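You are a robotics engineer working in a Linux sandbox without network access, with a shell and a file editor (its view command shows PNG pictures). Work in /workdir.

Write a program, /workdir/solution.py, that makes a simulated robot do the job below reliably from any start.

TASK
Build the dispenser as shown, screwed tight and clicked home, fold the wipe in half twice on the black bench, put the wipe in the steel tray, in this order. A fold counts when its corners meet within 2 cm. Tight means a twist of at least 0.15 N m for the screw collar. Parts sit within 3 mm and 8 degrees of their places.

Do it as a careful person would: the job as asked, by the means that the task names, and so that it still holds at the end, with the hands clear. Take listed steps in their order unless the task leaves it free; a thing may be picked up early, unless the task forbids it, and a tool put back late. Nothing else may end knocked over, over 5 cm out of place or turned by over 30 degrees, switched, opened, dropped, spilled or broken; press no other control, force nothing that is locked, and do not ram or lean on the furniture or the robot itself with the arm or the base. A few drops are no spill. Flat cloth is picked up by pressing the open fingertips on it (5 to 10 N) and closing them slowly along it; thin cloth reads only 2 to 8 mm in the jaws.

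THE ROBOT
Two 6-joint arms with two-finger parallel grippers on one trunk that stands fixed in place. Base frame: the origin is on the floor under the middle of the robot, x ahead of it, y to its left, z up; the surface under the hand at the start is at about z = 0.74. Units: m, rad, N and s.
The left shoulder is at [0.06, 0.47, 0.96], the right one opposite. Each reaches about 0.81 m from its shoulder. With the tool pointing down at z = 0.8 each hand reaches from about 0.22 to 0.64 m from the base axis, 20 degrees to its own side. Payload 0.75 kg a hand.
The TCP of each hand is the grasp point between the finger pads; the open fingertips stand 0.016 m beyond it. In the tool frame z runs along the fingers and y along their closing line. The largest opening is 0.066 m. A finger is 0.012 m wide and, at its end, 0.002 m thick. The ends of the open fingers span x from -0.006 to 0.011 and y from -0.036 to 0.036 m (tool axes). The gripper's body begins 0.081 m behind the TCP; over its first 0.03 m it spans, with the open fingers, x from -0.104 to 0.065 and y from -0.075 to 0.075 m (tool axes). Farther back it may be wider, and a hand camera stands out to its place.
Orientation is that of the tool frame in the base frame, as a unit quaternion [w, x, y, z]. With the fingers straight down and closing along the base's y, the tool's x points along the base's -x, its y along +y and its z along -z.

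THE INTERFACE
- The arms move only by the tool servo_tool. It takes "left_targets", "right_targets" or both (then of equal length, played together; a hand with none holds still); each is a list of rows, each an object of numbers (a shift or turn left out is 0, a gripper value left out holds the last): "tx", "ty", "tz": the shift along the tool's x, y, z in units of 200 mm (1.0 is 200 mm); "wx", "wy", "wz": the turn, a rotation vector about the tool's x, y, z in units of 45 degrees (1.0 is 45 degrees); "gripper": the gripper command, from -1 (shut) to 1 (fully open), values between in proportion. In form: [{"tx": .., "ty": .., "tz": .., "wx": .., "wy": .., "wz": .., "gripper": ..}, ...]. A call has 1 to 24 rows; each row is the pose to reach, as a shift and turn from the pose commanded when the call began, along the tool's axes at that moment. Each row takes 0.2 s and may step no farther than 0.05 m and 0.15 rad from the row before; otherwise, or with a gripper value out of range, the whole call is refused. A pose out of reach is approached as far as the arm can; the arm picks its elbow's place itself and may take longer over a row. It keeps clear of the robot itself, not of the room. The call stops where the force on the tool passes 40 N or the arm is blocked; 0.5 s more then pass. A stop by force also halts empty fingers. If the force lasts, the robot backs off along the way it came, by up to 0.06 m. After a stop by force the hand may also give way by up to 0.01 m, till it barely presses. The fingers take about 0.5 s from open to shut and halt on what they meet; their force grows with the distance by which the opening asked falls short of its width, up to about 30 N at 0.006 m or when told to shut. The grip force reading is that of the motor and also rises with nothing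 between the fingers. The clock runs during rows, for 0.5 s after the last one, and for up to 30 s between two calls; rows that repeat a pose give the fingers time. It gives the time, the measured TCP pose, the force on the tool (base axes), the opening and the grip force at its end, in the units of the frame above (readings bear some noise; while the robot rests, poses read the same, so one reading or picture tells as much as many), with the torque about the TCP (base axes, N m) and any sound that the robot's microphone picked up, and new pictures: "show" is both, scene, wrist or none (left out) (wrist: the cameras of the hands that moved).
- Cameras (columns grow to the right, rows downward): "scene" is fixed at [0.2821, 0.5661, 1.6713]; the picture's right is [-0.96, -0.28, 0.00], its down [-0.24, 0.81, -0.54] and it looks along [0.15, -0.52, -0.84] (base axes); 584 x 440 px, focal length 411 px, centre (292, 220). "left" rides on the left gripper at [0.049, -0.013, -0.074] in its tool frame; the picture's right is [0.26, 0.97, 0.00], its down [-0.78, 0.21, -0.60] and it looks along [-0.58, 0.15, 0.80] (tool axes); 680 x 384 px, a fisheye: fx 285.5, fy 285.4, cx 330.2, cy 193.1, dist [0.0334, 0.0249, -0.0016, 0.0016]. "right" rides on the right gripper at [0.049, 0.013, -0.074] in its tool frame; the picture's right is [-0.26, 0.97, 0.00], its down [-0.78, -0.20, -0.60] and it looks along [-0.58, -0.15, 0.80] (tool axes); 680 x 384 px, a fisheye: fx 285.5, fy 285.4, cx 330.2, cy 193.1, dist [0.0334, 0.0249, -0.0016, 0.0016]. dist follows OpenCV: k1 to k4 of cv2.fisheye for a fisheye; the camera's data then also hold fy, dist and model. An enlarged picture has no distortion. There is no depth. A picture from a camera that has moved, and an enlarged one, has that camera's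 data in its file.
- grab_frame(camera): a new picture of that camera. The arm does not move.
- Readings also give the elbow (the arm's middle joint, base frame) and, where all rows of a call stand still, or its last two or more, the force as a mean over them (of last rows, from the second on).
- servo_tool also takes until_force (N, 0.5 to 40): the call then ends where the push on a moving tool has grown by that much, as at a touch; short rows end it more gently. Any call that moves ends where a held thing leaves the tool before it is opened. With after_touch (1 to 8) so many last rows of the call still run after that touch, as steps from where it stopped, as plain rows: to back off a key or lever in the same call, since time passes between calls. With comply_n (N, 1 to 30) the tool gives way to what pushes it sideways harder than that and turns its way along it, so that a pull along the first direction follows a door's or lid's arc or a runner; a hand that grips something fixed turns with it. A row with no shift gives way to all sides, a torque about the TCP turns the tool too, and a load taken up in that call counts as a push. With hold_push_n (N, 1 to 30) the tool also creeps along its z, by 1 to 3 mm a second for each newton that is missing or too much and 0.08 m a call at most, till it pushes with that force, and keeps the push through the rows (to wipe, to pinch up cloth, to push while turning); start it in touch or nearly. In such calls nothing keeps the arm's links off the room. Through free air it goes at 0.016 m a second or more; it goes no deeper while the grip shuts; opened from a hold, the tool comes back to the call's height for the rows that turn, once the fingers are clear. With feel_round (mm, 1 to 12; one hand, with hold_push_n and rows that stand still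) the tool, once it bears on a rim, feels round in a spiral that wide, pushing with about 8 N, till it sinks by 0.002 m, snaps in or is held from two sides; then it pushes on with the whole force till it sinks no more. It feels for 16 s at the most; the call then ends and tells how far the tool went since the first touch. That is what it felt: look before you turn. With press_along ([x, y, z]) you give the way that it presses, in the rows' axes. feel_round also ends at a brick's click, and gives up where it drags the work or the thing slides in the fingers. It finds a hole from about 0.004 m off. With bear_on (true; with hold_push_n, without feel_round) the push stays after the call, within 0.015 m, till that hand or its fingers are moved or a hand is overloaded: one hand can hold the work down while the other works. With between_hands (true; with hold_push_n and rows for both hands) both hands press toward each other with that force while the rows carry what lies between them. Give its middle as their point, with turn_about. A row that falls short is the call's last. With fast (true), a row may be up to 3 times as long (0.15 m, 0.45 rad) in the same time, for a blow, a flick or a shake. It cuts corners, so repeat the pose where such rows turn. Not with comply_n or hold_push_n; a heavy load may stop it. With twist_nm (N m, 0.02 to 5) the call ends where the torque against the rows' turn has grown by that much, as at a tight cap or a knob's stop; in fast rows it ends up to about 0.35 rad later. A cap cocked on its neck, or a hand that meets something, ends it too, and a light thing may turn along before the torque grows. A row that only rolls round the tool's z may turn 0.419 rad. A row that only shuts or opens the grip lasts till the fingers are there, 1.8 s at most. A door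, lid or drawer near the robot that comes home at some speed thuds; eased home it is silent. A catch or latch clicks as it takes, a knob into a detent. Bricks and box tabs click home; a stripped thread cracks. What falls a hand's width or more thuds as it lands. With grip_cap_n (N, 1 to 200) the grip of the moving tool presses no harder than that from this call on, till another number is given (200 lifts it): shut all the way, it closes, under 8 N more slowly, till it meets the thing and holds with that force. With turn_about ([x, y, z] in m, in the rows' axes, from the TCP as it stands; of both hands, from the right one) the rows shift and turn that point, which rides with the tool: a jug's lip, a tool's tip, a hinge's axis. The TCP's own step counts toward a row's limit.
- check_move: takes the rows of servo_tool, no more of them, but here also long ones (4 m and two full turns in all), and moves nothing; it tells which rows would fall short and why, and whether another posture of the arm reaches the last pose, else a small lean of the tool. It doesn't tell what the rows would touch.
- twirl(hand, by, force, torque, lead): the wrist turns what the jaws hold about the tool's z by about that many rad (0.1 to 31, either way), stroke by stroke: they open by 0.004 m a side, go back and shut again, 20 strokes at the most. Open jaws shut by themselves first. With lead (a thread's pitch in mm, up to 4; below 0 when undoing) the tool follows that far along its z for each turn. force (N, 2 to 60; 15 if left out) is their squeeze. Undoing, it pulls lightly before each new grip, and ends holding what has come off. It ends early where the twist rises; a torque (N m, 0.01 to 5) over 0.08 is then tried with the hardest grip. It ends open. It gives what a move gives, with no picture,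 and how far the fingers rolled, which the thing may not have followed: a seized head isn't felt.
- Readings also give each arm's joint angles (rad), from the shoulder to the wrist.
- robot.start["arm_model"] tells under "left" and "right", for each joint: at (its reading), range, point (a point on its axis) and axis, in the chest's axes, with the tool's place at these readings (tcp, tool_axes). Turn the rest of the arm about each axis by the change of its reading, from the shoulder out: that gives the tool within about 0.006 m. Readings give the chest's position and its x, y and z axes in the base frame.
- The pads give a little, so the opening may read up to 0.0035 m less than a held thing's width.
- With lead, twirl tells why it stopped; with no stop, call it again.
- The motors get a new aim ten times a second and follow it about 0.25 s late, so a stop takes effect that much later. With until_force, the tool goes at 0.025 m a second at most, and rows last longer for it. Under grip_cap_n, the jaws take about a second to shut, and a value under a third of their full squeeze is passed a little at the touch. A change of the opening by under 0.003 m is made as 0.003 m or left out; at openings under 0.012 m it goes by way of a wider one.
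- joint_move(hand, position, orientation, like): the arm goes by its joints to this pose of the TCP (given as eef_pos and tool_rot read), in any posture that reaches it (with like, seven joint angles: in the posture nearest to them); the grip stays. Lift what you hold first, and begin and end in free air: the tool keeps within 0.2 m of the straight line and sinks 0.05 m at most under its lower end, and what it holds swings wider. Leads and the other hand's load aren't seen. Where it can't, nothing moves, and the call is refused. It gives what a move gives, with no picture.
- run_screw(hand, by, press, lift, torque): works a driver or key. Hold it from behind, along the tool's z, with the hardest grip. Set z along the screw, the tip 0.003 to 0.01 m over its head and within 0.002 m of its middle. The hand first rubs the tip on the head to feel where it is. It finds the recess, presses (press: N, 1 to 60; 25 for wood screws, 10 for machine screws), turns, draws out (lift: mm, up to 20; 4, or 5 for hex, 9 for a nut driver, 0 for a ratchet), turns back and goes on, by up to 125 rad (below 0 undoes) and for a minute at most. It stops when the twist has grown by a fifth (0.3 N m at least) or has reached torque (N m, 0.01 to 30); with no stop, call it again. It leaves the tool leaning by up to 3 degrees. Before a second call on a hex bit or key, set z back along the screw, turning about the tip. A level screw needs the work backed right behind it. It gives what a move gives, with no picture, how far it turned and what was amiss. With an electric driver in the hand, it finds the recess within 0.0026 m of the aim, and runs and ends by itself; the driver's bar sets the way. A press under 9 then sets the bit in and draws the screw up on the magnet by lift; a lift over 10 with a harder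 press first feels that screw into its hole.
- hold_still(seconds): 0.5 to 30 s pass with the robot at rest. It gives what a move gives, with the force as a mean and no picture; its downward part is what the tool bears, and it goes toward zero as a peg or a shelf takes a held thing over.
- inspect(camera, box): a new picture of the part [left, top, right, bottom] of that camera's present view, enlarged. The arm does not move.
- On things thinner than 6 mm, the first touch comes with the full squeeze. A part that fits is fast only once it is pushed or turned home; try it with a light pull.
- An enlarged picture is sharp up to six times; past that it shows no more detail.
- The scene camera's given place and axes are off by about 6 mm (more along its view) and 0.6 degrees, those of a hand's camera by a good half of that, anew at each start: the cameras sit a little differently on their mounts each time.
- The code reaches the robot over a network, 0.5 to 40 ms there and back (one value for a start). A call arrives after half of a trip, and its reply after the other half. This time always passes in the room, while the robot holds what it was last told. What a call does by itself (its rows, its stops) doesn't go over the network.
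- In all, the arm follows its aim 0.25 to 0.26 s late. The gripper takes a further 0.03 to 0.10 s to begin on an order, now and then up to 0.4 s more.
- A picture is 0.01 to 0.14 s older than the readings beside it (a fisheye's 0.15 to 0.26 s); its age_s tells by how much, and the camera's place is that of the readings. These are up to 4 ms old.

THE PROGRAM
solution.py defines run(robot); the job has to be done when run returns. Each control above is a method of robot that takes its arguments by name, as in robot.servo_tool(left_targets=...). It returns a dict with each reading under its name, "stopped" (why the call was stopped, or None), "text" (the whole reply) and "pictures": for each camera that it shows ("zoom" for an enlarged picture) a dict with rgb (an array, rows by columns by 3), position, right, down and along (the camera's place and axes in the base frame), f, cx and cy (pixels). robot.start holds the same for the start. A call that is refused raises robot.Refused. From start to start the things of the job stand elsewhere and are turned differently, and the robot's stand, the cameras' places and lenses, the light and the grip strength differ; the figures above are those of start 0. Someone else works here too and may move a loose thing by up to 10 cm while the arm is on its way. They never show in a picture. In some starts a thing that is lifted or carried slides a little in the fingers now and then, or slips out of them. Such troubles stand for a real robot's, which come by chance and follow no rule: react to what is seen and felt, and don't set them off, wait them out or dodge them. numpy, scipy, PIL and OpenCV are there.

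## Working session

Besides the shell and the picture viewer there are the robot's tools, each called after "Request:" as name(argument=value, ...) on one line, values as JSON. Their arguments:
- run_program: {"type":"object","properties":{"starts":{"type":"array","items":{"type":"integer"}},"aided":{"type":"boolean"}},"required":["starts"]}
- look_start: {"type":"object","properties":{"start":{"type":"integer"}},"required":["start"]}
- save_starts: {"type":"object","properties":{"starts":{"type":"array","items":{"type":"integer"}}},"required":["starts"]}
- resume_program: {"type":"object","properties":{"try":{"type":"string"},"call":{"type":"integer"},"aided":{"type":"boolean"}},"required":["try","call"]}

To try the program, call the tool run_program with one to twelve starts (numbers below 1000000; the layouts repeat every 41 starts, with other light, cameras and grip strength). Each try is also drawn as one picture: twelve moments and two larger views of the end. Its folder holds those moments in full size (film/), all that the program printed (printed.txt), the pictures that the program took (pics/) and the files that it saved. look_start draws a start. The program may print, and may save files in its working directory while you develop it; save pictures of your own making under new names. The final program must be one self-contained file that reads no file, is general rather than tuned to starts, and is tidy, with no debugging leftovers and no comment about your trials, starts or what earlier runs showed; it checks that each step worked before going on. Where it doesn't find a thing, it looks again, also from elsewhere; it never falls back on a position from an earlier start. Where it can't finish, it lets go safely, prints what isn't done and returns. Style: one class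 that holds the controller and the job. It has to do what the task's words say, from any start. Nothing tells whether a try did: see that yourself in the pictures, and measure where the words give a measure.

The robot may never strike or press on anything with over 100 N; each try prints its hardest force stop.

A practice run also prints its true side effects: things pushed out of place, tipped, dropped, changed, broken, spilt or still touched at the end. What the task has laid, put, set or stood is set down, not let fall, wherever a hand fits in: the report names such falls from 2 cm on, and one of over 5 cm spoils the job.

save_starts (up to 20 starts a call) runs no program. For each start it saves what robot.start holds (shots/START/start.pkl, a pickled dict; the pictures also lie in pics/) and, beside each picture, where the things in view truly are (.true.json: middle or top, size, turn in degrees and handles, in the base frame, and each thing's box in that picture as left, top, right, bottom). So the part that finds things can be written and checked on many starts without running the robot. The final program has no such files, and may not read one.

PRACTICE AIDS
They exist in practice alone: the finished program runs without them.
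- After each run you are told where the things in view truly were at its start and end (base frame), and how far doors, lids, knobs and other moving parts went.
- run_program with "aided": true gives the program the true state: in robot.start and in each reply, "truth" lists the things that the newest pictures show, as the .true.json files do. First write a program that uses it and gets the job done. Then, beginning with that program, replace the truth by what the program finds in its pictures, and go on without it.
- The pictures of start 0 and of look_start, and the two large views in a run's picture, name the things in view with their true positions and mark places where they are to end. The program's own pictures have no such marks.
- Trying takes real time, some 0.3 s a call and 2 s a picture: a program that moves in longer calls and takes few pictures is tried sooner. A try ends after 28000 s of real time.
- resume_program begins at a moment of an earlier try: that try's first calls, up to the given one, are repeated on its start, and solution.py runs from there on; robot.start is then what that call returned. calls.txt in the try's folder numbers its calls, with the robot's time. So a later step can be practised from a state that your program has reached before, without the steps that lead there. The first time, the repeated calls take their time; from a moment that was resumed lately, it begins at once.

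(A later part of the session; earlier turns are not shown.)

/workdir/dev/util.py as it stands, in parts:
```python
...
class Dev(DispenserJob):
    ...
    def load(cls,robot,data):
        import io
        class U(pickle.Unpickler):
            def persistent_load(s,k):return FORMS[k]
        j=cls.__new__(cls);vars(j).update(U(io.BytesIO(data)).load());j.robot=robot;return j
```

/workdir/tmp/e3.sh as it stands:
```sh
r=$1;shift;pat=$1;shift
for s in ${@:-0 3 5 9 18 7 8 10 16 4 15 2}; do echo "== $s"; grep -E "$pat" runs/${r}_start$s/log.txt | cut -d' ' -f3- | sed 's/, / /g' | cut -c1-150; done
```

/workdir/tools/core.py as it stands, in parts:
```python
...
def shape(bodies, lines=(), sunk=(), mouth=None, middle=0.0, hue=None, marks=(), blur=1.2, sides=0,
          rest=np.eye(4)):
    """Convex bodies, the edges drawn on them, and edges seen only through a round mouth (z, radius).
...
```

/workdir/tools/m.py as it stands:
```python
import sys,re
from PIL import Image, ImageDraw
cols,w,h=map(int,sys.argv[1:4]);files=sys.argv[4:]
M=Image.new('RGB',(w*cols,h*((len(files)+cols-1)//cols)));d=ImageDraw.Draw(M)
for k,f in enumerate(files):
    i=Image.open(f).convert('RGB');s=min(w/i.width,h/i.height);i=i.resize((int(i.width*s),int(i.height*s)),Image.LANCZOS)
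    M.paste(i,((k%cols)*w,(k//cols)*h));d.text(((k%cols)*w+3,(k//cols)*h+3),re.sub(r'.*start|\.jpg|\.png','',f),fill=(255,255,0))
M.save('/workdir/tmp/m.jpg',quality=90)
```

View /workdir/tmp/m.jpg

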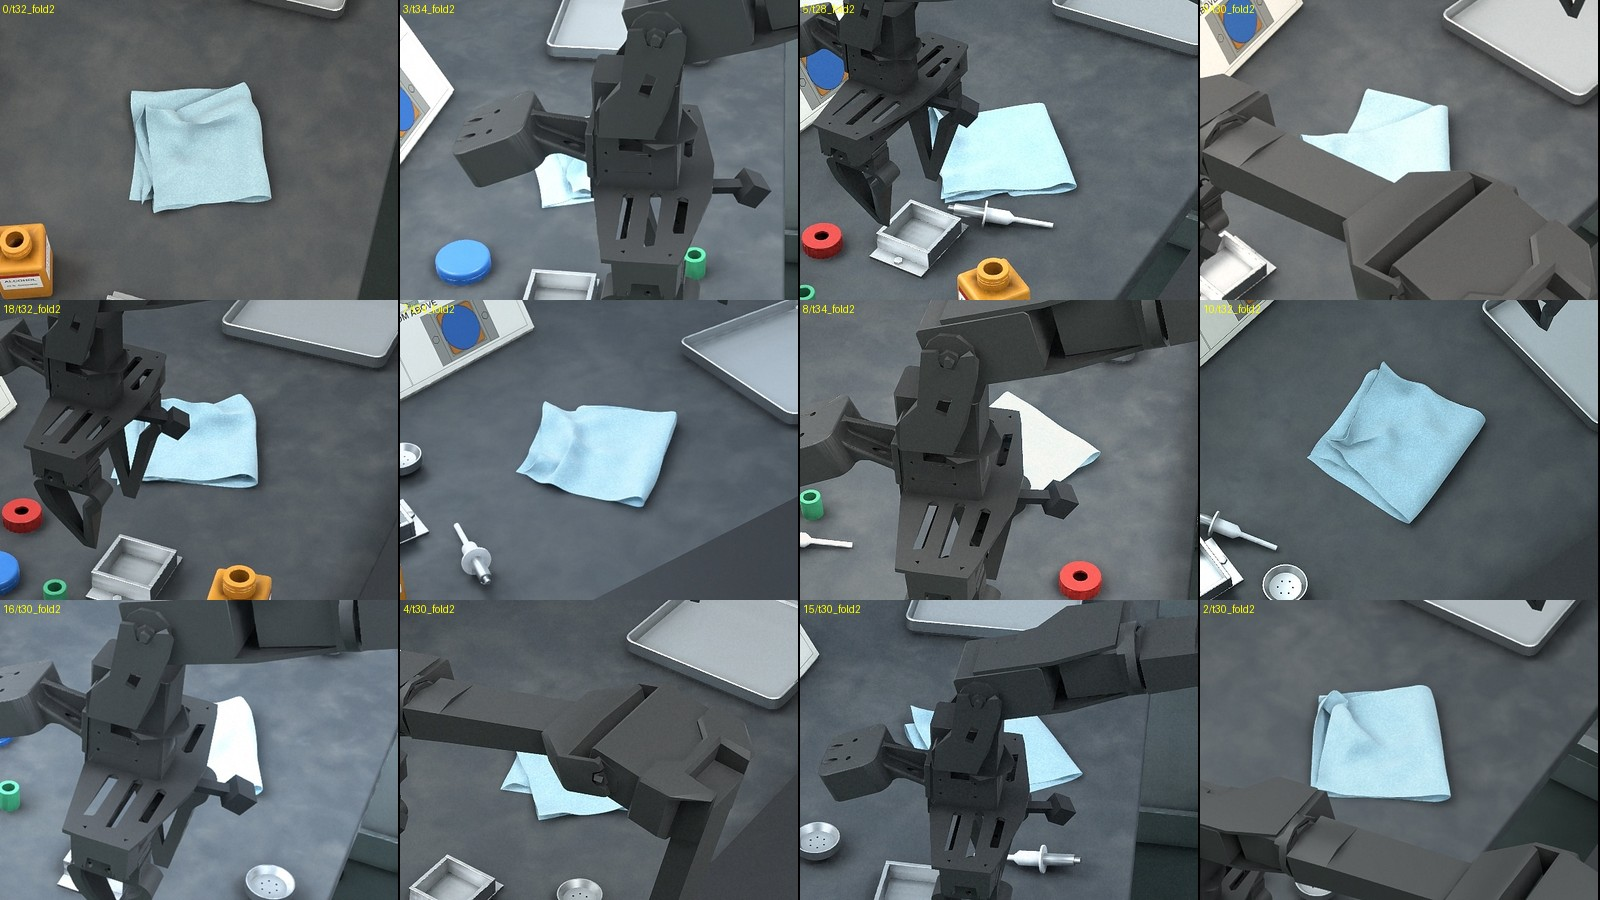

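```bash
cd /workdir && python tmp/an11.py 028 030 031 032; cat tmp/an9.py; python tmp/an9.py 030 031 032
```

```text
028  0 d 186 L 285 off   80   -6   35   17  k=-30 k303=-12 skew*300 -73
028  3 d 133 L 291 off   -9  -19  -27   -3  k=6 k303=18 skew*300 -69
028  5 d 128 L 295 off  -23   29  -49   50  k=3 k303=11 skew*300 -56
028 18 d 152 L 298 off    4   -8   10   -9  k=-0 k303=5 skew*300 -38
028  7 d 166 L 297 off   11    1   20   -4  k=-20 k303=-13 skew*300 -49
028 10 d 145 L 298 off    0   -1   -6    1  k=5 k303=10 skew*300 -35
import re,glob,sys,numpy as np
def vs(l):return np.array([[float(x) for x in g.split()] for g in re.findall(r'\((-?\d+ -?\d+ -?\d+)\)',l)])
for run in sys.argv[1:]:
  for s in [0,3,5,9,18,7,8,10,16,12,4,15,2]:
    try:L=open(f'runs/{run}_start{s}/log.txt').read().replace(',','').split('\n')
    except:continue
    dn=[l for l in L if re.search('AT 2 down',l)];la=[l for l in L if re.search('AT 2 laid',l)]
    if not dn:continue
    d=max(map(vs,dn),key=len);a=max(map(vs,la),key=len)
    if len(d)<5 or len(a)<5:print(run,s,'few',d.tolist());continue
    tip=d[0];d=d[1:];a=a[1:];o=np.argsort(d[:,2]);lo,up=o[:2],o[2:]
    w=[l.split()[-1] for l in dn]
    sm=[l for l in L if 'STACK 2 smooth' in l]
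    f=lambda v:' '.join('%4d'%x for x in v)
    print(run,'%2d'%s,'tip',f(tip),'| bot',f(d[lo].mean(0)[:2]),'| held-tip',f(d[up[0]]-tip),';',f(d[up[1]]-tip),'| laid-tip',f(a[up[0]]-tip*[1,1,0]),';',f(a[up[1]]-tip*[1,1,0]),'|dbot',f((a[lo]-d[lo]).mean(0)[:2]),w[0],'| sm-tip',f(vs(sm[0])[2][:2]-vs(sm[0])[1][:2]/2+a[lo].mean(0)[:2]-tip[:2])+';'+f(vs(sm[0])[3][:2]-vs(sm[0])[1][:2]/2+a[lo].mean(0)[:2]-tip[:2]) if sm else '')
030  0 tip   33   20   25 | bot   -8   13 | held-tip   32   13  -21 ;   -3   10  -15 | laid-tip   26   28    4 ;    2   31   16 |dbot   -3   15 2.2 | sm-tip 
030  3 tip   29   13   23 | bot    0   -2 | held-tip    0   -2    6 ;    2   -3   11 | laid-tip  -23   -7   28 ;  -18   -6   25 |dbot    0    0 1.8 | sm-tip 
030  5 tip   28   15   21 | bot    9   -1 | held-tip   -1    0    3 ;    4   -2    7 | laid-tip  -38   -6    6 ;  -26  -14   18 |dbot    0    0 1.6 | sm-tip 
030  9 tip   28   16   23 | bot  -18   10 | held-tip   -3    0    2 ;    5   -5    9 | laid-tip  -42    6   29 ;  -45    2   35 |dbot    0    1 1.5 | sm-tip 
030 18 tip   29   17   25 | bot  -13    5 | held-tip   10  -10   10 ;    6   -7   11 | laid-tip  -73    9   13 ;   14   28   30 |dbot   -8   19 2.3 | sm-tip 
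030  7 tip   28   14   24 | bot   -2    5 | held-tip   -1    1    0 ;    3   -4    7 | laid-tip  -26   -2   24 ;  -21  -12   24 |dbot    0    2 2.3 | sm-tip 
030  8 tip   29   13   22 | bot   -7    2 | held-tip  -12  -20    6 ;    6   -7   13 | laid-tip  -11  -29   22 ;  -19   -5   39 |dbot    1   -1 1.5 | sm-tip 
030 10 tip   31   13   20 | bot    3   -4 | held-tip   -1    1    0 ;    2   -5    9 | laid-tip  -24   -9   11 ;  -14  -13   16 |dbot    0   -1 1.9 | sm-tip 
030 16 tip   30   14   26 | bot   -1   -1 | held-tip    4    0   -1 ;    4   -6   10 | laid-tip   -7   -8   35 ;    7   11   43 |dbot    0    0 2.4 | sm-tip 
030  4 tip   27   14   23 | bot   -6   -1 | held-tip    5   -2    4 ;    1   -9   12 | laid-tip  -26   -9   33 ;   19  -11   28 |dbot    0    0 2.0 | sm-tip 
030 15 tip   28   15   24 | bot   -5    5 | held-tip    1    2    0 ;    2   -5   11 | laid-tip  -30   -4   22 ;  -24  -15   24 |dbot   -1    1 2.2 | sm-tip 
030  2 tip   29   15   21 | bot   -4    4 | held-tip   -1   -2    1 ;    8   -3    6 | laid-tip  -22   -5   10 ;  -22   -6   23 |dbot    0    5 2.3 | sm-tip 
031  0 tip   27   14   21 | bot  -10  -10 | held-tip    1    1   -1 ;    3   -1    5 | laid-tip  -23    4   16 ;  -14    0   19 |dbot   -3    6 1.4 | sm-tip 
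031  3 tip   29   16   25 | bot  -20    7 | held-tip   -6   -1    5 ;    3   -3   10 | laid-tip  -68   -1   11 ;  -68   -8    8 |dbot    0    1 1.8 | sm-tip 
031 5 few [[25.0, 16.0, 24.0], [-22.0, -1.0, 5.0], [29.0, 14.0, 31.0], [-24.0, 10.0, 1.0]]
031  9 tip   28   17   25 | bot  -21   13 | held-tip  -37   18   -7 ;    9    0    9 | laid-tip  -45   17    5 ;  -57   -6   22 |dbot   -1    2 1.9 | sm-tip 
031 18 tip   32   12   28 | bot  -23    7 | held-tip  -15    4   -6 ;   -2   -5   10 | laid-tip  -58   -4   18 ;  -31   -8   43 |dbot   -1    2 1.7 | sm-tip 
031  7 tip   28   15   24 | bot  -16   11 | held-tip   -9    1   -1 ;    1   -4    7 | laid-tip  -40   -3   17 ;  -31  -14   23 |dbot    0    0 2.3 | sm-tip 
031  8 tip   29   18   24 | bot  -22    5 | held-tip    5   -3    7 ;    3   -8   12 | laid-tip  -33  -19   29 ;  -29  -19   18 |dbot    0    0 2.5 | sm-tip 
031 10 tip   27   14   21 | bot   -9    1 | held-tip   -2   -2    4 ;    4   -4    8 | laid-tip  -27   -6    6 ;  -24   -9   18 |dbot   -4    6 1.9 | sm-tip 
031 16 few [[31.0, 14.0, 21.0], [-20.0, 15.0, 2.0], [-21.0, 1.0, 1.0]]
031  4 tip   28   16   24 | bot  -21   16 | held-tip   -9   -3    3 ;    1   -6    8 | laid-tip  -43   -2   27 ;   11    5   42 |dbot    0    0 2.0 | sm-tip 
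031 15 tip   27   14   22 | bot  -19    6 | held-tip  -48   16   -1 ;    0    1    1 | laid-tip  -53   17   16 ;  -40  -10   10 |dbot    0    0 1.2 | sm-tip 
031  2 tip   29   16   23 | bot  -17   10 | held-tip    2   -1    1 ;    8   -5    8 | laid-tip  -28   -5   18 ;  -19   -1   28 |dbot    0    0 1.6 | sm-tip 
032  0 tip   30   13   22 | bot  -40   35 | held-tip    5    1   -1 ;    7   -1    7 | laid-tip  -17    3   30 ;  -27    4   30 |dbot    1    4 2.9 | sm-tip  -38   -5; -39    4
032  3 tip   33   16   20 | bot  -34    0 | held-tip   -7   -4    7 ;   -2   -5    9 | laid-tip  -36    2   17 ;  -21    4   33 |dbot   -2    7 2.2 | sm-tip  -39    0; -43    0
032  5 tip   29   11   19 | bot    8  -13 | held-tip    5   -5   14 ;    4   -4   14 | laid-tip  -32  -21   14 ;  -15   -5   41 |dbot    1    2 3.0 | sm-tip  -31  -23; -30  -18
032 9 few [[28.0, 17.0, 24.0], [26.0, 18.0, 27.0], [35.0, 16.0, 33.0]]
032 18 tip   28   18   25 | bot  -40    4 | held-tip    8   -3    7 ;    5   -5   12 | laid-tip  -39  -18   20 ;  -21  -16   25 |dbot    0    0 2.3 | sm-tip  -39  -21; -29  -20
032  7 tip   28   15   24 | bot   12    6 | held-tip  -12   -3    5 ;    2   -4   10 | laid-tip  -44    0   18 ;  -25    4   40 |dbot    0    1 1.9 | sm-tip  -45   -4; -44   -8
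032  8 tip   31   16   22 | bot  -30   40 | held-tip  -16    3    1 ;    4    0    3 | laid-tip  -27    1   15 ;   -3  -11   13 |dbot    0    0 2.2 | sm-tip  -41   -7; -30  -12
032 10 tip   31   16   21 | bot  -28   -1 | held-tip  -14   -1    1 ;    0   -6   10 | laid-tip  -35    5    9 ;  -41   -2   13 |dbot   -1    2 2.6 | sm-tip  -35    4; -57    9
032 16 tip   36   19   22 | bot  -10    4 | held-tip    6   -6    9 ;   -8   -6   12 | laid-tip  -37  -21   19 ;  -50  -17    8 |dbot    0    0 3.7 | sm-tip  -50  -16; -49  -18
032  4 tip   28   15   21 | bot  -44   45 | held-tip   -4   -3    7 ;    3   -4   11 | laid-tip  -24  -16    6 ;  -19  -19   17 |dbot    0    0 1.8 | sm-tip  -20  -16; -20  -21
032 15 tip   30   18   24 | bot  -30   -4 | held-tip  -56   29   -6 ;    1   -3    7 | laid-tip  -57   27   13 ;   -1   -2   32 |dbot    0    0 0.9 | sm-tip  -59   24; -60   -9
032  2 tip   28   16   22 | bot    7    8 | held-tip    4   -2    3 ;    8   -5    8 | laid-tip  -26   -1   14 ;  -21   -2   19 |dbot   -1    5 1.5 | sm-tip  -29   -1; -25   -5Traceback (most recent call last):
  File "/workdir/tmp/an11.py", line 7, in <module>
    L=open(f'runs/{run}_start{s}/log.txt').read().replace(',','').split('\n')
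      ~~~~^^^^^^^^^^^^^^^^^^^^^^^^^^^^^^^^
FileNotFoundError: [Errno 2] No such file or directory: 'runs/028_start16/log.txt'
```

```bash
cd /workdir && ls runs/032_start5 | tr '\n' ' '; ls runs/031_start5 | tr '\n' ' '; python tools/m.py 4 400 300 $(for s in 0 3 5 9 18 7 8 10 16 4 15 2; do ls runs/032_start$s/t*_down.jpg | sed -n 2p; done)
```

```text
calls.txt film film.png log.txt pics printed.txt solution.py t00.pkl t00_corner.jpg t01.pkl t01_corner.jpg t02_leg.jpg t03_leg.jpg t04_leg.jpg t05.pkl t05_corner.jpg t06.pkl t06_corner.jpg t07_leg.jpg t08_down.jpg t09_laid.jpg t10_slid.jpg t11.pkl t11_peer.jpg t12_slid.jpg t13.pkl t13_peer.jpg t14_slid.jpg t15.pkl t15_peer.jpg t16.pkl t16_wipe.jpg t17_fold1.jpg t18.pkl t18_corner.jpg t19.pkl t19_corner.jpg t20.pkl t20_corner.jpg t21.pkl t21_corner.jpg t22.pkl t22_corner.jpg t23.pkl t23_corner.jpg t24_down.jpg t25_laid.jpg t26.pkl t26_peer.jpg t27.pkl t27_wipe.jpg t28_fold2.jpg t29.pkl t29_corner.jpg t30_held.jpg t31_leg.jpg t32_leg.jpg t33_down.jpg t34_laid.jpg t35.pkl t35_peer.jpg t36_end.jpg calls.txt film film.png log.txt pics printed.txt solution.py t00.pkl t00_corner.jpg t01.pkl t01_corner.jpg t02_leg.jpg t03_leg.jpg t04_leg.jpg t05.pkl t05_corner.jpg t06.pkl t06_corner.jpg t07_leg.jpg t08_down.jpg t09_laid.jpg t10.pkl t10_peer.jpg t11.pkl t11_peer.jpg t12.pkl t12_peer.jpg t13.pkl t13_peer.jpg t14.pkl t14_peer.jpg t15.pkl t15_peer.jpg t16.pkl t16_wipe.jpg t17_fold1.jpg t18.pkl t18_corner.jpg t19.pkl t19_corner.jpg t20.pkl t20_corner.jpg t21.pkl t21_corner.jpg t22.pkl t22_corner.jpg t23.pkl t23_corner.jpg t24_down.jpg t25_laid.jpg t26.pkl t26_peer.jpg t27.pkl t27_wipe.jpg t28_down.jpg t29_laid.jpg t30.pkl t30_peer.jpg t31_end.jpg 
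```

View /workdir/tmp/m.jpg

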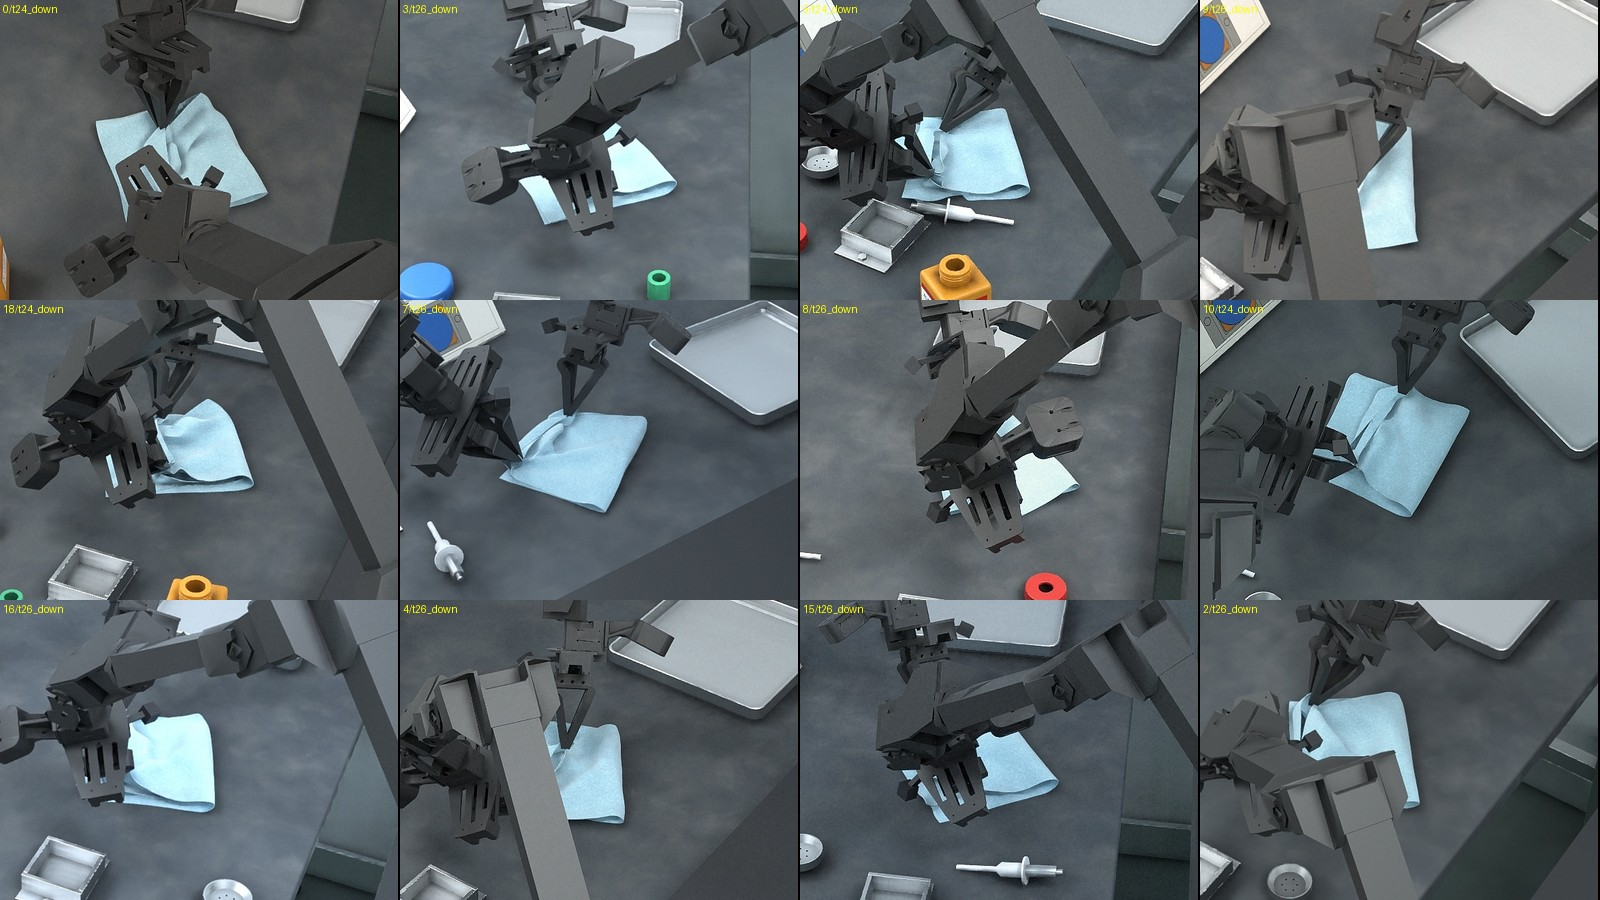

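```bash
cd /workdir && cat > tmp/v1.py <<'EOF'
import pickle,cv2,sys,numpy as np
run,n=sys.argv[1:3]
ims=[]
for s in [0,3,5,9,18,7,8,10,16,4,15,2]:
    d=pickle.load(open(f'runs/{run}_start{s}/t{n}.pkl','rb'));im=cv2.imdecode(d['views'][0]['rgb'],1)[...,::-1]
    h,w=im.shape[:2];im=cv2.resize(np.ascontiguousarray(im[:,w//6:w*5//6]),(400,339));cv2.putText(im,str(s),(5,15),0,.5,(0,255,255));ims.append(im)
cv2.imwrite('tmp/m.jpg',np.vstack([np.hstack(ims[i:i+4]) for i in(0,4,8)]))
EOF
python tmp/v1.py 033 10; grep -E "stance|SEEN" runs/033_start5/log.txt | cut -c1-200
```

```text
7 42s stance left [0.369 0.16  0.74 ] yaw -46.4497 lean 0.0500 cost 0.0964 seen [-1.3  1.6  0. ]
14 53s stance right [ 0.366 -0.123  0.74 ] yaw 43.3491 lean 0.0000 cost 0.1298 seen [ 0.3 -3.3  0. ]
26 70s stances ((0.4000 -151 60 15)) ((0.2000 30 -30 30))
28 76s stances ((1.5000 -151 90 0)) ((0.1000 30 0 15))
29 79s stances ((1.1000 -140 75 0) (1.7000 -163 60 0)) ((0.1000 19 0 15) (1.1000 42 30 15))
32 83s SEEN left vision [-0.1  9.2] truth [2.4 7.7 1. ]
34 84s SEEN right vision [-12.2  -8.1] truth [-16.2  -6.9   1. ]
34 84s stances ((0.3000 -111 45 0) (0.4000 -105 30 0)) ((0.0000 -10 0 15) (0.0000 -16 0 0))
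68 135s stance left [ 0.306 -0.006  0.74 ] yaw -19.7846 lean 0.5000 cost 1.3836 seen [-1.7  2.6  0. ]
74 146s stance right [ 0.358 -0.119  0.74 ] yaw -97.8968 lean 0.4410 cost 1.7955 seen [ 0.1 -1.   0. ]
79 156s stances ((1.2000 -15 60 60)) ((0.0000 -105 0 60))
80 159s stances ((0.4000 -7 -15 40) (0.9000 -29 -40 55)) ((0.0000 -113 0 70) (2.3000 -90 -10 70))
83 165s SEEN left vision [-8.   5.8] truth [ 7.1 13.1  3. ] [4.9 8.7 1. ]
85 166s SEEN right vision [ 9.5 -7.3] truth
85 166s stances ((0.0000 16 55 70) (0.0000 22 55 60) (0.2000 25 60 45)) ((0.1000 -136 10 70) (0.4000 -142 -5 60) (1.8000 -145 0 60))
105 202s stance left [0.457 0.093 0.74 ] yaw 72.5453 lean 0.2500 cost 0.2719 seen [29.  -2.7  0. ]
111 213s stances ((1.7000 107 0 20)) ((2.1000 -110 -20 75))
114 217s SEEN left vision [-29.9   3.6] truth [-33.1  20.3   3. ] [-33.2  22.6   1. ]
116 218s SEEN right vision [10.9 -4.7] truth
116 218s stances ((0.3000 73 0 30)) ((2.1000 -145 -15 60))
162 295s stance right [ 0.447 -0.069  0.74 ] yaw -115.7739 lean 0.2000 cost 0.1283 seen [-4.3 -2.1  0. ]
167 305s stances ((0.1000 -124 15 15))
168 308s stances ((0.0000 -124 0 0) (0.0000 -124 0 0) (0.1000 -124 0 0))
```

View /workdir/tmp/m.jpg

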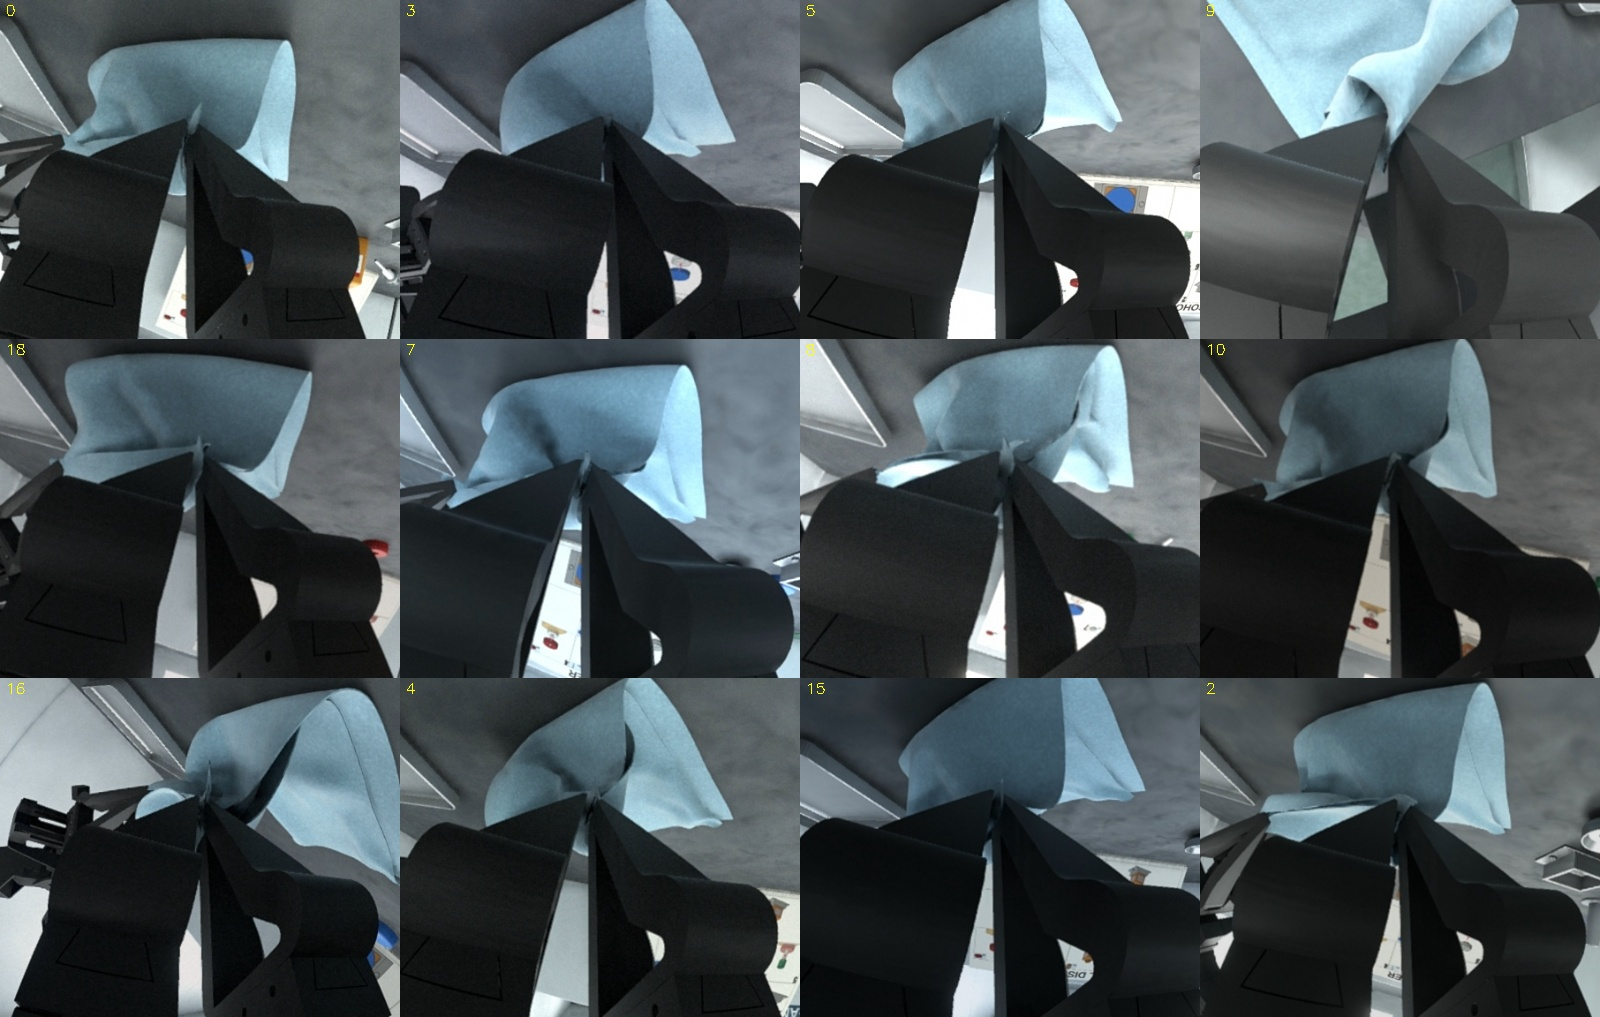

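```bash
cd /workdir && grep -n "1\.57\|swivel" dev/cloth*.py | cut -c1-260; ls runs | cut -c1-3 | uniq -c | tr '\n' ' '
```

```text
dev/cloth4.py:8:    j.swivel=[1,0,0.5][k%3];high=k//3%2;slide=[0.012,0][k//6];j.note('VARIANT',j.swivel,high,slide)
dev/cloth6.py:41:        S.close=[(0.13,0.016,0.12,0.8,0,0.7,1),(0.07,0.016,0.09,1.2,0.4,0.7,1),(0.035,0.014,0.05,1.5,0.6,0.7,1),(0.012,0.012,0.016,1.57,0.7,0.7,4)]
      1 001       1 003       3 004       1 005       3 006       1 007       1 008       1 009      12 010       4 011       4 012      12 013       2 014       1 015       2 016       6 017       6 018       6 019       5 020      12 021      12 022      12 023      12 024      12 025      12 026      12 027      12 028      12 029      12 030      12 031      12 032      12 033 
```

```bash
cd /workdir && cat dev/cloth5.py dev/cloth6.py | cut -c1-330; for r in 023 024 025 027; do echo $r; grep -n -A8 "^SECOND_FOLD" runs/${r}_start0/solution.py | cut -c1-200; grep -n "swivel" runs/${r}_start0/solution.py | cut -c1-200; done
```

```text
def run(robot):
    j=Cloth(robot)
    try:main(j,robot)
    except Exception:j.note(traceback.format_exc());print(traceback.format_exc()[-200:])
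VAR=[(22,0.36),(22,1),(11,1),(2,1),(11,0.6),(30,0.36)]
def main(j,robot):
    L,R=j.arms;j.begin();mm=j.mm
    k=[0,3,5,9,18,7,8,10,12,4,15,2].index(j.layout);cloud=j.obstacles()
    order=[np.argmin(norm(j.own+j.gauge-c)) for c in j.wipe]
    def corners():
        c=j.own[order]+j.gauge;c[:,2]=BENCH;return c
    plan=j.plan_first_fold(j.wipe,cloud);idx=plan.hold.indices;out=plan.hold.outwards
    for t in range(5):
        d0,ratio=VAR[(k+t)%6];j.note('VARIANT',d0,ratio);c=corners()[idx]
        start=j.displaced(plan.hold.stances,c-out*d0/1000-[s.point for s in plan.hold.stances])
        for s in start:
            T=j.tiptoe(s.point,s.yaw,s.lean);j.travel(s.arm,shifted(T,Z*0.03),OPENING);j.touch_down(s.arm,T)
        def rel(tag):
            o=[]
            for a,i,u in zip(j.arms,idx,out):
                B=np.array([u,np.cross(Z,u),Z]);o.append(((j.own[order][i]+j.gauge-apply(j.tool(a),TIP))@B.T*1000).round().astype(int).tolist())
            j.note('REL',tag,o,'W',*['%.1f'%(a.width*1000) for a in j.arms],'own',order[idx[0]],order[idx[1]])
        T0=[j.tool(a) for a in j.arms]
        for end in ((0.045,0.03,0.015,0) if t==0 else (0,)):
            for _ in range(4):
                widths=np.r_[np.arange(end,max(a.width for a in j.arms),0.005)[::-1],end,end];moves=[]
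                for a,u,T in zip(j.arms,out,T0):
                    op=np.minimum(widths,a.width)
                    moves.append((a,[j.joints(a,shifted(T,u*ratio*(o-OPENING)/2)) for o in op]+j.loading(a,TIP,3),op))
                if not j.drive(moves,free=False,steady=True,grip_cap_n=200)['stopped']:break
            if t==0:
                for a in j.arms:j.hand(a,'close')
                rel('close')
        j.note('SLID',[((offset(T,j.tool(a),TIP)[:3])@np.array([u,np.cross(Z,u),Z]).T*1000).round().astype(int).tolist() for a,u,T in zip(j.arms,out,T0)])
        down=j.displaced(start,[apply(j.tool(s.arm),TIP)-s.point for s in start])
        up=j.displaced(down,Z*0.035-out*0.003-out.mean(0)*0.01);j.carry([down,up],0.012)
        for a in j.arms:j.anchor(a);j.hand(a,'held')
        rel('held')
        if t==4:break
        low=j.displaced(down,Z*0.01-out*0.003+out.mean(0)*0.008);j.carry([up,low],0.012);tips=[apply(j.tool(a),TIP) for a in j.arms]
        j.call('servo_tool',**{a.name+'_targets':[{'gripper':1}]*2 for a in j.arms});j.carry([low,j.displaced(low,Z*0.03)]);j.shot('laid')
        j.note('LAND',[((j.own[order][i]+j.gauge-p)@np.array([u,np.cross(Z,u),Z]).T*1000).round().astype(int).tolist() for i,u,p in zip(idx,out,tips)])
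    res=plan.result;ex=unit(res[3]-res[0]);o=res[:2].mean(0);ey=np.cross(Z,ex);D=norm(up[0].point-up[1].point)
    def stop(base,s,z,sw):
        r=[]
        for b in base:
            side=np.sign((b.point-o)@ey);r.append(Record(**{**vars(b),'point':o+ex*s+ey*side*D/2+Z*z,'yaw':b.yaw-side*sw*np.pi/4}))
        return r
    def low(tag):
        j.shot(tag,o+Z*0.1,0.22);c=(j.own+j.gauge-o)@np.array([ex,ey,Z]).T;c=c[np.argsort(c[:,2])[:2]];j.note('LOW',tag,(c[np.argsort(-c[:,1])]*1000).round().astype(int).tolist())
    last=up
    for sw,fast in((0,0),(1,0),(1,1),(0,1)):
        j.note('HANG',sw,fast,D)
        top=stop(plan.stops[0],-0.04,0.3,sw);j.carry([last,top],0.025);j.call('hold_still',seconds=2.0);low('top')
        last=stop(plan.stops[3],0.15,0.125,sw);j.carry([top,last],0.045 if fast else 0.018);low('crease')
class Spy:
    def __init__(s,robot,job):s.r=robot;s.j=job;s.start=robot.start;s.Refused=robot.Refused
    def __getattr__(s,name):
        def f(**a):
            r=getattr(s.r,name)(**a)
            for w in r.get('truth',None) or []:
                if w['name']=='wipe' and r.get('pictures'):s.j.own=np.array(w['own_corners']);s.j.wc=np.array(w['centre']);s.j.hull=np.array(w['corners'])
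            return r
        return f
def rel(j,C,P):return (apply(inverse(C),np.array(P))*1000).round().astype(int).tolist()
def seen(j,route,miss):
    c=j.own+j.gauge;d=(c-route.target[:3,3]);low=d[(d[:,2]<0.02)&(norm(d)<0.1)]
    t=(low.mean(0)*[1,1,0]) if len(low) else None
    R=route.target[:3,:3]
    j.note('SEEN',route.arm.name,'vision',None if miss is None else (miss@R)[:2],'truth',*[(x@R) for x in low])
    return miss if miss is not None and (t is None or norm(miss-t)<0.012) else t if t is not None else np.zeros(3)
Cloth.seen=seen
old_probe=Cloth.probe
def probe(j,name,tag,arms=()):
    old_probe(j,name,tag,arms)
    if name=='wipe' and tag not in('shut',):
        for r in j.routes:
            C=r.source if tag in('set','held') else r.target;tip=apply(j.tool(r.arm),TIP);c=j.own+j.gauge
            near=[p for p in c if norm(p-tip)<0.09 or norm(p-C[:3,3])<0.09]
            j.note('AT',j.phase,tag,r.arm.name[0],'tip',rel(j,C,tip),'corners',*[rel(j,C,p) for p in near],'w','%.1f'%(r.arm.width*1000))
Cloth.probe=probe
def gaps(j,tag):
    j.shot(tag,j.wc,0.17);c=j.own;j.note('GAPS',tag,[round(1000*norm((c[a]-c[b]))) for a in range(4) for b in range(a)])
LIST=[0,3,5,9,18,7,8,10,12,4,15,2]
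def variant(k):
    F,S=FIRST_FOLD,SECOND_FOLD
    F.bite,F.slide,a=[(0.0156,(0.008,0.008,0),0.018),(0.008,(0.004,0.02,0),0.013),(0.008,(0.014,0.014,0),0.012)][k%3]
    h=(k//3)%2
    F.lay=[(-0.03,a,0.29,0.8,0,0,1),(0.04,a,0.22,0.8,0,0,1),((0.16,0.15)[h],a,(0.11,0.125)[h],0.8,0,0,1)]
    F.close=[(0.08,a,(0.065,0.09)[h],0.4,0,0,1),(0.04+a-0.012,a+0.001,(0.035,0.05)[h],0.1,0,0,1),(a+0.005,a+0.003,0.01,0,0,0,2)]
    S.bite,S.slide=[(0.012,(0.008,0.008,0)),(0.012,(0.0,0.018,0))][k%2]
    if k//2 in(0,3):S.lean=0.7
    if k//2 in(1,4):S.lean=0.35
    if k//2==2:
        S.lean=0.9;S.lay=[(0.2,0.016,0.115,0.3,-0.4,0.7,2)]
        S.close=[(0.13,0.016,0.12,0.8,0,0.7,1),(0.07,0.016,0.09,1.2,0.4,0.7,1),(0.035,0.014,0.05,1.5,0.6,0.7,1),(0.012,0.012,0.016,1.57,0.7,0.7,4)]
    if k//2==5:
        S.lean=0.6;S.close=[(0.13,0.016,0.12,-0.6,-0.1,0.5,1),(0.07,0.016,0.09,-1.0,0.3,0.4,1),(0.035,0.016,0.05,-1.3,0.6,0.2,1),(0.017,0.016,0.016,-1.4,0.8,0.1,4)]
def main(j,robot):
    L,R=j.arms;j.robot=Spy(robot,j);j.begin();variant(LIST.index(j.layout));j.map_room()
    j.phase=1;p=j.plan_first_fold(j.wipe);j.note('PLAN',p.cost);j.fold(p);gaps(j,'fold1')
    j.phase=2;j.find_wipe();j.note('OUTLINE',j.mm(j.wipe),'hull',(j.hull*1000).round().astype(int).tolist())
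    p=j.plan_second_fold(j.wipe,300);j.note('PLAN',p.cost);j.fold(p);gaps(j,'fold2')
    j.phase=3;j.find_wipe();j.note('OUTLINE',j.mm(j.wipe),'hull',(j.hull*1000).round().astype(int).tolist())
    i=np.argmin(norm(j.wipe-j.own.mean(0)))
    p=j.plan_laying(j.corner(j.wipe,i,i+1),300);j.note('PLAN',p.cost,i);routes=j.routes=p.routes
    j.take_corners(routes);j.carry([[routes[0].stance],[j.displaced(routes[0].stance,Z*0.19+routes[0].source[:3,:3]@[0.07,0.07,0])]],0.02)
    routes[0].stance=j.displaced(routes[0].stance,Z*0.19+routes[0].source[:3,:3]@[0.07,0.07,0])
    j.follow(routes,TRAY_LAYING.lay,0.025);j.probe('wipe','top');j.follow(routes,TRAY_LAYING.close);j.release(routes);j.park(R);gaps(j,'tray')
023
275:SECOND_FOLD = Record(
276-    gap=0.0725, bite=0.012, slide=(0.008, 0.008, 0), lean=0.7, care=4, haul=0.1,
277-    lay=[(0.2, 0.016, 0.115, 0, -0.5, 0.5, 2)],
278-    close=[(0.13, 0.016, 0.12, -0.6, -0.1, 0.5, 1), (0.07, 0.016, 0.09, -1.1, 0.2, 0.5, 1),
279-           (0.035, 0.016, 0.05, -1.4, 0.4, 0.5, 1), (0.017, 0.016, 0.016, -1.57, 0.45, 0.45, 4)])
280-TRAY_LAYING = Record(
281-    gap=np.inf, bite=0.016, slide=(0.008, 0.008, 0), lean=0.0, care=2,
282-    lay=[(0.145, 0.145, 0.22, 0, 0, 0, 1)], close=[(0.1, 0.1, 0.135, 0, 0, 0, 1), (0.016, 0.016, 0.018, 0, 0, 0, 2)])
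283-
269:# (along the wipe's side, across toward the other hand, up), their swivel, their lean (along, across) and how much
1646:        target, (*spot, swivel, along, across, care) = route.target, stop
1647:        yaw = route.yaw + route.turn + swivel * np.sign(np.linalg.det(target))
024
275:SECOND_FOLD = Record(
276-    gap=0.0725, bite=0.012, slide=(0.008, 0.008, 0), lean=0.7, care=4, haul=0.1,
277-    lay=[(0.2, 0.016, 0.115, 0, -0.5, 0.5, 2)],
278-    close=[(0.13, 0.016, 0.12, -0.6, -0.1, 0.5, 1), (0.07, 0.016, 0.09, -1.1, 0.2, 0.5, 1),
279-           (0.035, 0.016, 0.05, -1.4, 0.4, 0.5, 1), (0.017, 0.016, 0.016, -1.57, 0.45, 0.45, 4)])
280-TRAY_LAYING = Record(
281-    gap=np.inf, bite=0.016, slide=(0.008, 0.008, 0), lean=0.0, care=2,
282-    lay=[(0.145, 0.145, 0.22, 0, 0, 0, 1)], close=[(0.1, 0.1, 0.135, 0, 0, 0, 1), (0.016, 0.016, 0.018, 0, 0, 0, 2)])
283-
269:# (along the wipe's side, across toward the other hand, up), their swivel, their lean (along, across) and how much
1646:        target, (*spot, swivel, along, across, care) = route.target, stop
1647:        yaw = route.yaw + route.turn + swivel * np.sign(np.linalg.det(target))
025
275:SECOND_FOLD = Record(
276-    gap=0.0725, facing=(1, 1, 0), opening=OPENING, bite=(0.01, 0.01, 0), slide=(0.012, 0.012, 0), lean=(0.6, 0.6, 0), care=3,
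277-    haul=0.1, slack=0.016, lay=[(0.2, 0.014, 0.115, 0.3, -0.4, 0.7, 2)],
278-    close=[(0.13, 0.014, 0.12, 0.7, 0, 0.7, 1), (0.08, 0.014, 0.095, 1.0, 0.3, 0.7, 1),
279-           (0.04, 0.014, 0.055, 1.2, 0.5, 0.6, 1), (0.022, 0.014, 0.022, 1.3, 0.6, 0.6, 3)])
280-TRAY_LAYING = Record(
281-    gap=np.inf, facing=(0, 1, 0), opening=0.046, bite=(0.005, 0, 0), slide=(0.023, 0, 0), lean=(0, 0, 0), care=2,
282-    slack=0.02, lay=[(0.21, 0, 0.06, 0, 0, 0, 1), (0.13, 0, 0.06, 0, 0, 0, 1)],
283-    close=[(0.06, 0, 0.04, 0, 0, 0, 1), (0.02, 0, 0.014, 0, 0, 0, 2)])
269:# (along the wipe's side, across toward the other hand, up), their swivel, their lean (along, across) and how much
1665:        target, (*spot, swivel, along, across, care) = route.target, stop
1666:        yaw = route.yaw + route.turn + swivel * np.sign(np.linalg.det(target))
027
276:SECOND_FOLD = Record(
277-    gap=0.0725, facing=(1, 1, 0), opening=OPENING, bite=(0.01, 0.01, 0), slide=(0.012, 0.012, 0), lean=(0.6, 0.6, 0), care=3,
278-    haul=0.1, slack=0.016, lay=[(0.2, 0.014, 0.115, 0.3, -0.4, 0.7, 2)],
279-    close=[(0.13, 0.014, 0.12, 0.7, 0, 0.7, 1), (0.08, 0.014, 0.095, 1.0, 0.3, 0.7, 1),
280-           (0.04, 0.014, 0.055, 1.2, 0.5, 0.6, 1), (0.022, 0.014, 0.022, 1.3, 0.6, 0.6, 3)])
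281-TRAY_LAYING = Record(
282-    gap=np.inf, facing=(0, 1, 0), opening=0.046, bite=(0.005, 0, 0), slide=(0.023, 0, 0), lean=(0, 0, 0), care=2,
283-    slack=0.02, lay=[(0.21, 0, 0.06, 0, 0, 0, 1), (0.13, 0, 0.06, 0, 0, 0, 1)],
284-    close=[(0.06, 0, 0.04, 0, 0, 0, 1), (0.02, 0, 0.014, 0, 0, 0, 2)])
269:# (along the wipe's side, across toward the other hand, up), their swivel, their lean (along, across) and how much
1666:        target, (*spot, swivel, along, across, care) = route.target, stop
1667:        yaw = route.yaw + route.turn + swivel * np.sign(np.linalg.det(target))
```

```bash
cd /workdir && bash tmp/e3.sh 024 "AT 2 (down|laid) l" 0 3 5 9 18 7 8 10 12 4 15 2; ls runs/024_start0 | tr '\n' ' '; ls runs/022_start0 | tr '\n' ' '; python tools/m.py 4 400 300 $(for s in 0 3 5 9 8 10 12 4 15 2 18 7; do ls runs/024_start$s/t*_down.jpg | sed -n 2p; done)
```

```text
== 0
AT 2 down l tip (18 22 16) corners w 1.8
AT 2 laid l tip (34 13 46) corners w 49.7
== 3
== 5
AT 2 down l tip (21 19 14) corners w 2.3
AT 2 laid l tip (34 13 49) corners w 49.7
== 9
AT 2 down l tip (20 19 14) corners (24 108 19) w 2.3
AT 2 laid l tip (34 12 49) corners w 50.5
== 18
AT 2 down l tip (9 8 18) corners (59 14 7) w 8.9
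AT 2 laid l tip (5 -3 56) corners (54 9 10) w 50.2
== 7
AT 2 down l tip (9 18 25) corners (4 -3 19) (4 16 28) (7 21 33) (-5 -2 1) w 1.5
AT 2 laid l tip (1 1 56) corners (-7 20 17) (-26 38 12) (-14 32 21) (-14 26 1) w 49.8
== 8
AT 2 down l tip (18 14 14) corners (73 7 14) (7 62 2) (-10 85 1) w 1.9
AT 2 laid l tip (29 6 51) corners (83 3 17) (10 57 2) (-10 85 1) w 49.9
== 10
AT 2 down l tip (21 28 12) corners w 1.0
AT 2 laid l tip (33 13 49) corners w 49.9
== 12
AT 2 down l tip (16 17 20) corners w 2.3
AT 2 laid l tip (8 6 57) corners w 49.8
== 4
AT 2 down l tip (18 15 13) corners (-9 59 2) w 1.8
AT 2 laid l tip (27 5 49) corners (-2 48 2) w 50.5
== 15
== 2
AT 2 down l tip (19 25 17) corners w 3.0
AT 2 laid l tip (27 11 52) corners w 49.9
calls.txt film film.png log.txt pics printed.txt solution.py t00.pkl t00_corner.jpg t01.pkl t01_corner.jpg t02_held.jpg t03_held.jpg t04_top.jpg t05_crease.jpg t06.pkl t06_corner.jpg t07.pkl t07_corner.jpg t08_mid.jpg t09.pkl t09_corner.jpg t10.pkl t10_corner.jpg t11_down.jpg t12_down.jpg t13_down.jpg t14_laid.jpg t15_laid.jpg t16_fold1.jpg t17.pkl t17_wipe.jpg t18.pkl t18_corner.jpg t19.pkl t19_corner.jpg t20_held.jpg t21_held.jpg t22_top.jpg t23_crease.jpg t24.pkl t24_corner.jpg t25.pkl t25_corner.jpg t26_mid.jpg t27.pkl t27_corner.jpg t28.pkl t28_corner.jpg t29_down.jpg t30_down.jpg t31_down.jpg t32_laid.jpg t33_laid.jpg t34_fold2.jpg t35.pkl t35_wipe.jpg t36.pkl t36_corner.jpg t37_held.jpg t38_top.jpg t39_laid.jpg t40_tray.jpg calls.txt film film.png log.txt pics printed.txt solution.py t00_close.jpg t01_close.jpg t02_close.jpg t03_close.jpg t04_close.jpg t05_close.jpg t06_close.jpg t07_close.jpg t08_held.jpg t09_held.jpg t10_laid.jpg t11_held.jpg t12_held.jpg t13_laid.jpg t14_held.jpg t15_held.jpg t16_laid.jpg t17_held.jpg t18_held.jpg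 t19_laid.jpg t20_held.jpg t21_held.jpg t22_top.jpg t23_crease.jpg t24_top.jpg t25_crease.jpg t26_top.jpg t27_crease.jpg t28_top.jpg t29_crease.jpg 
```

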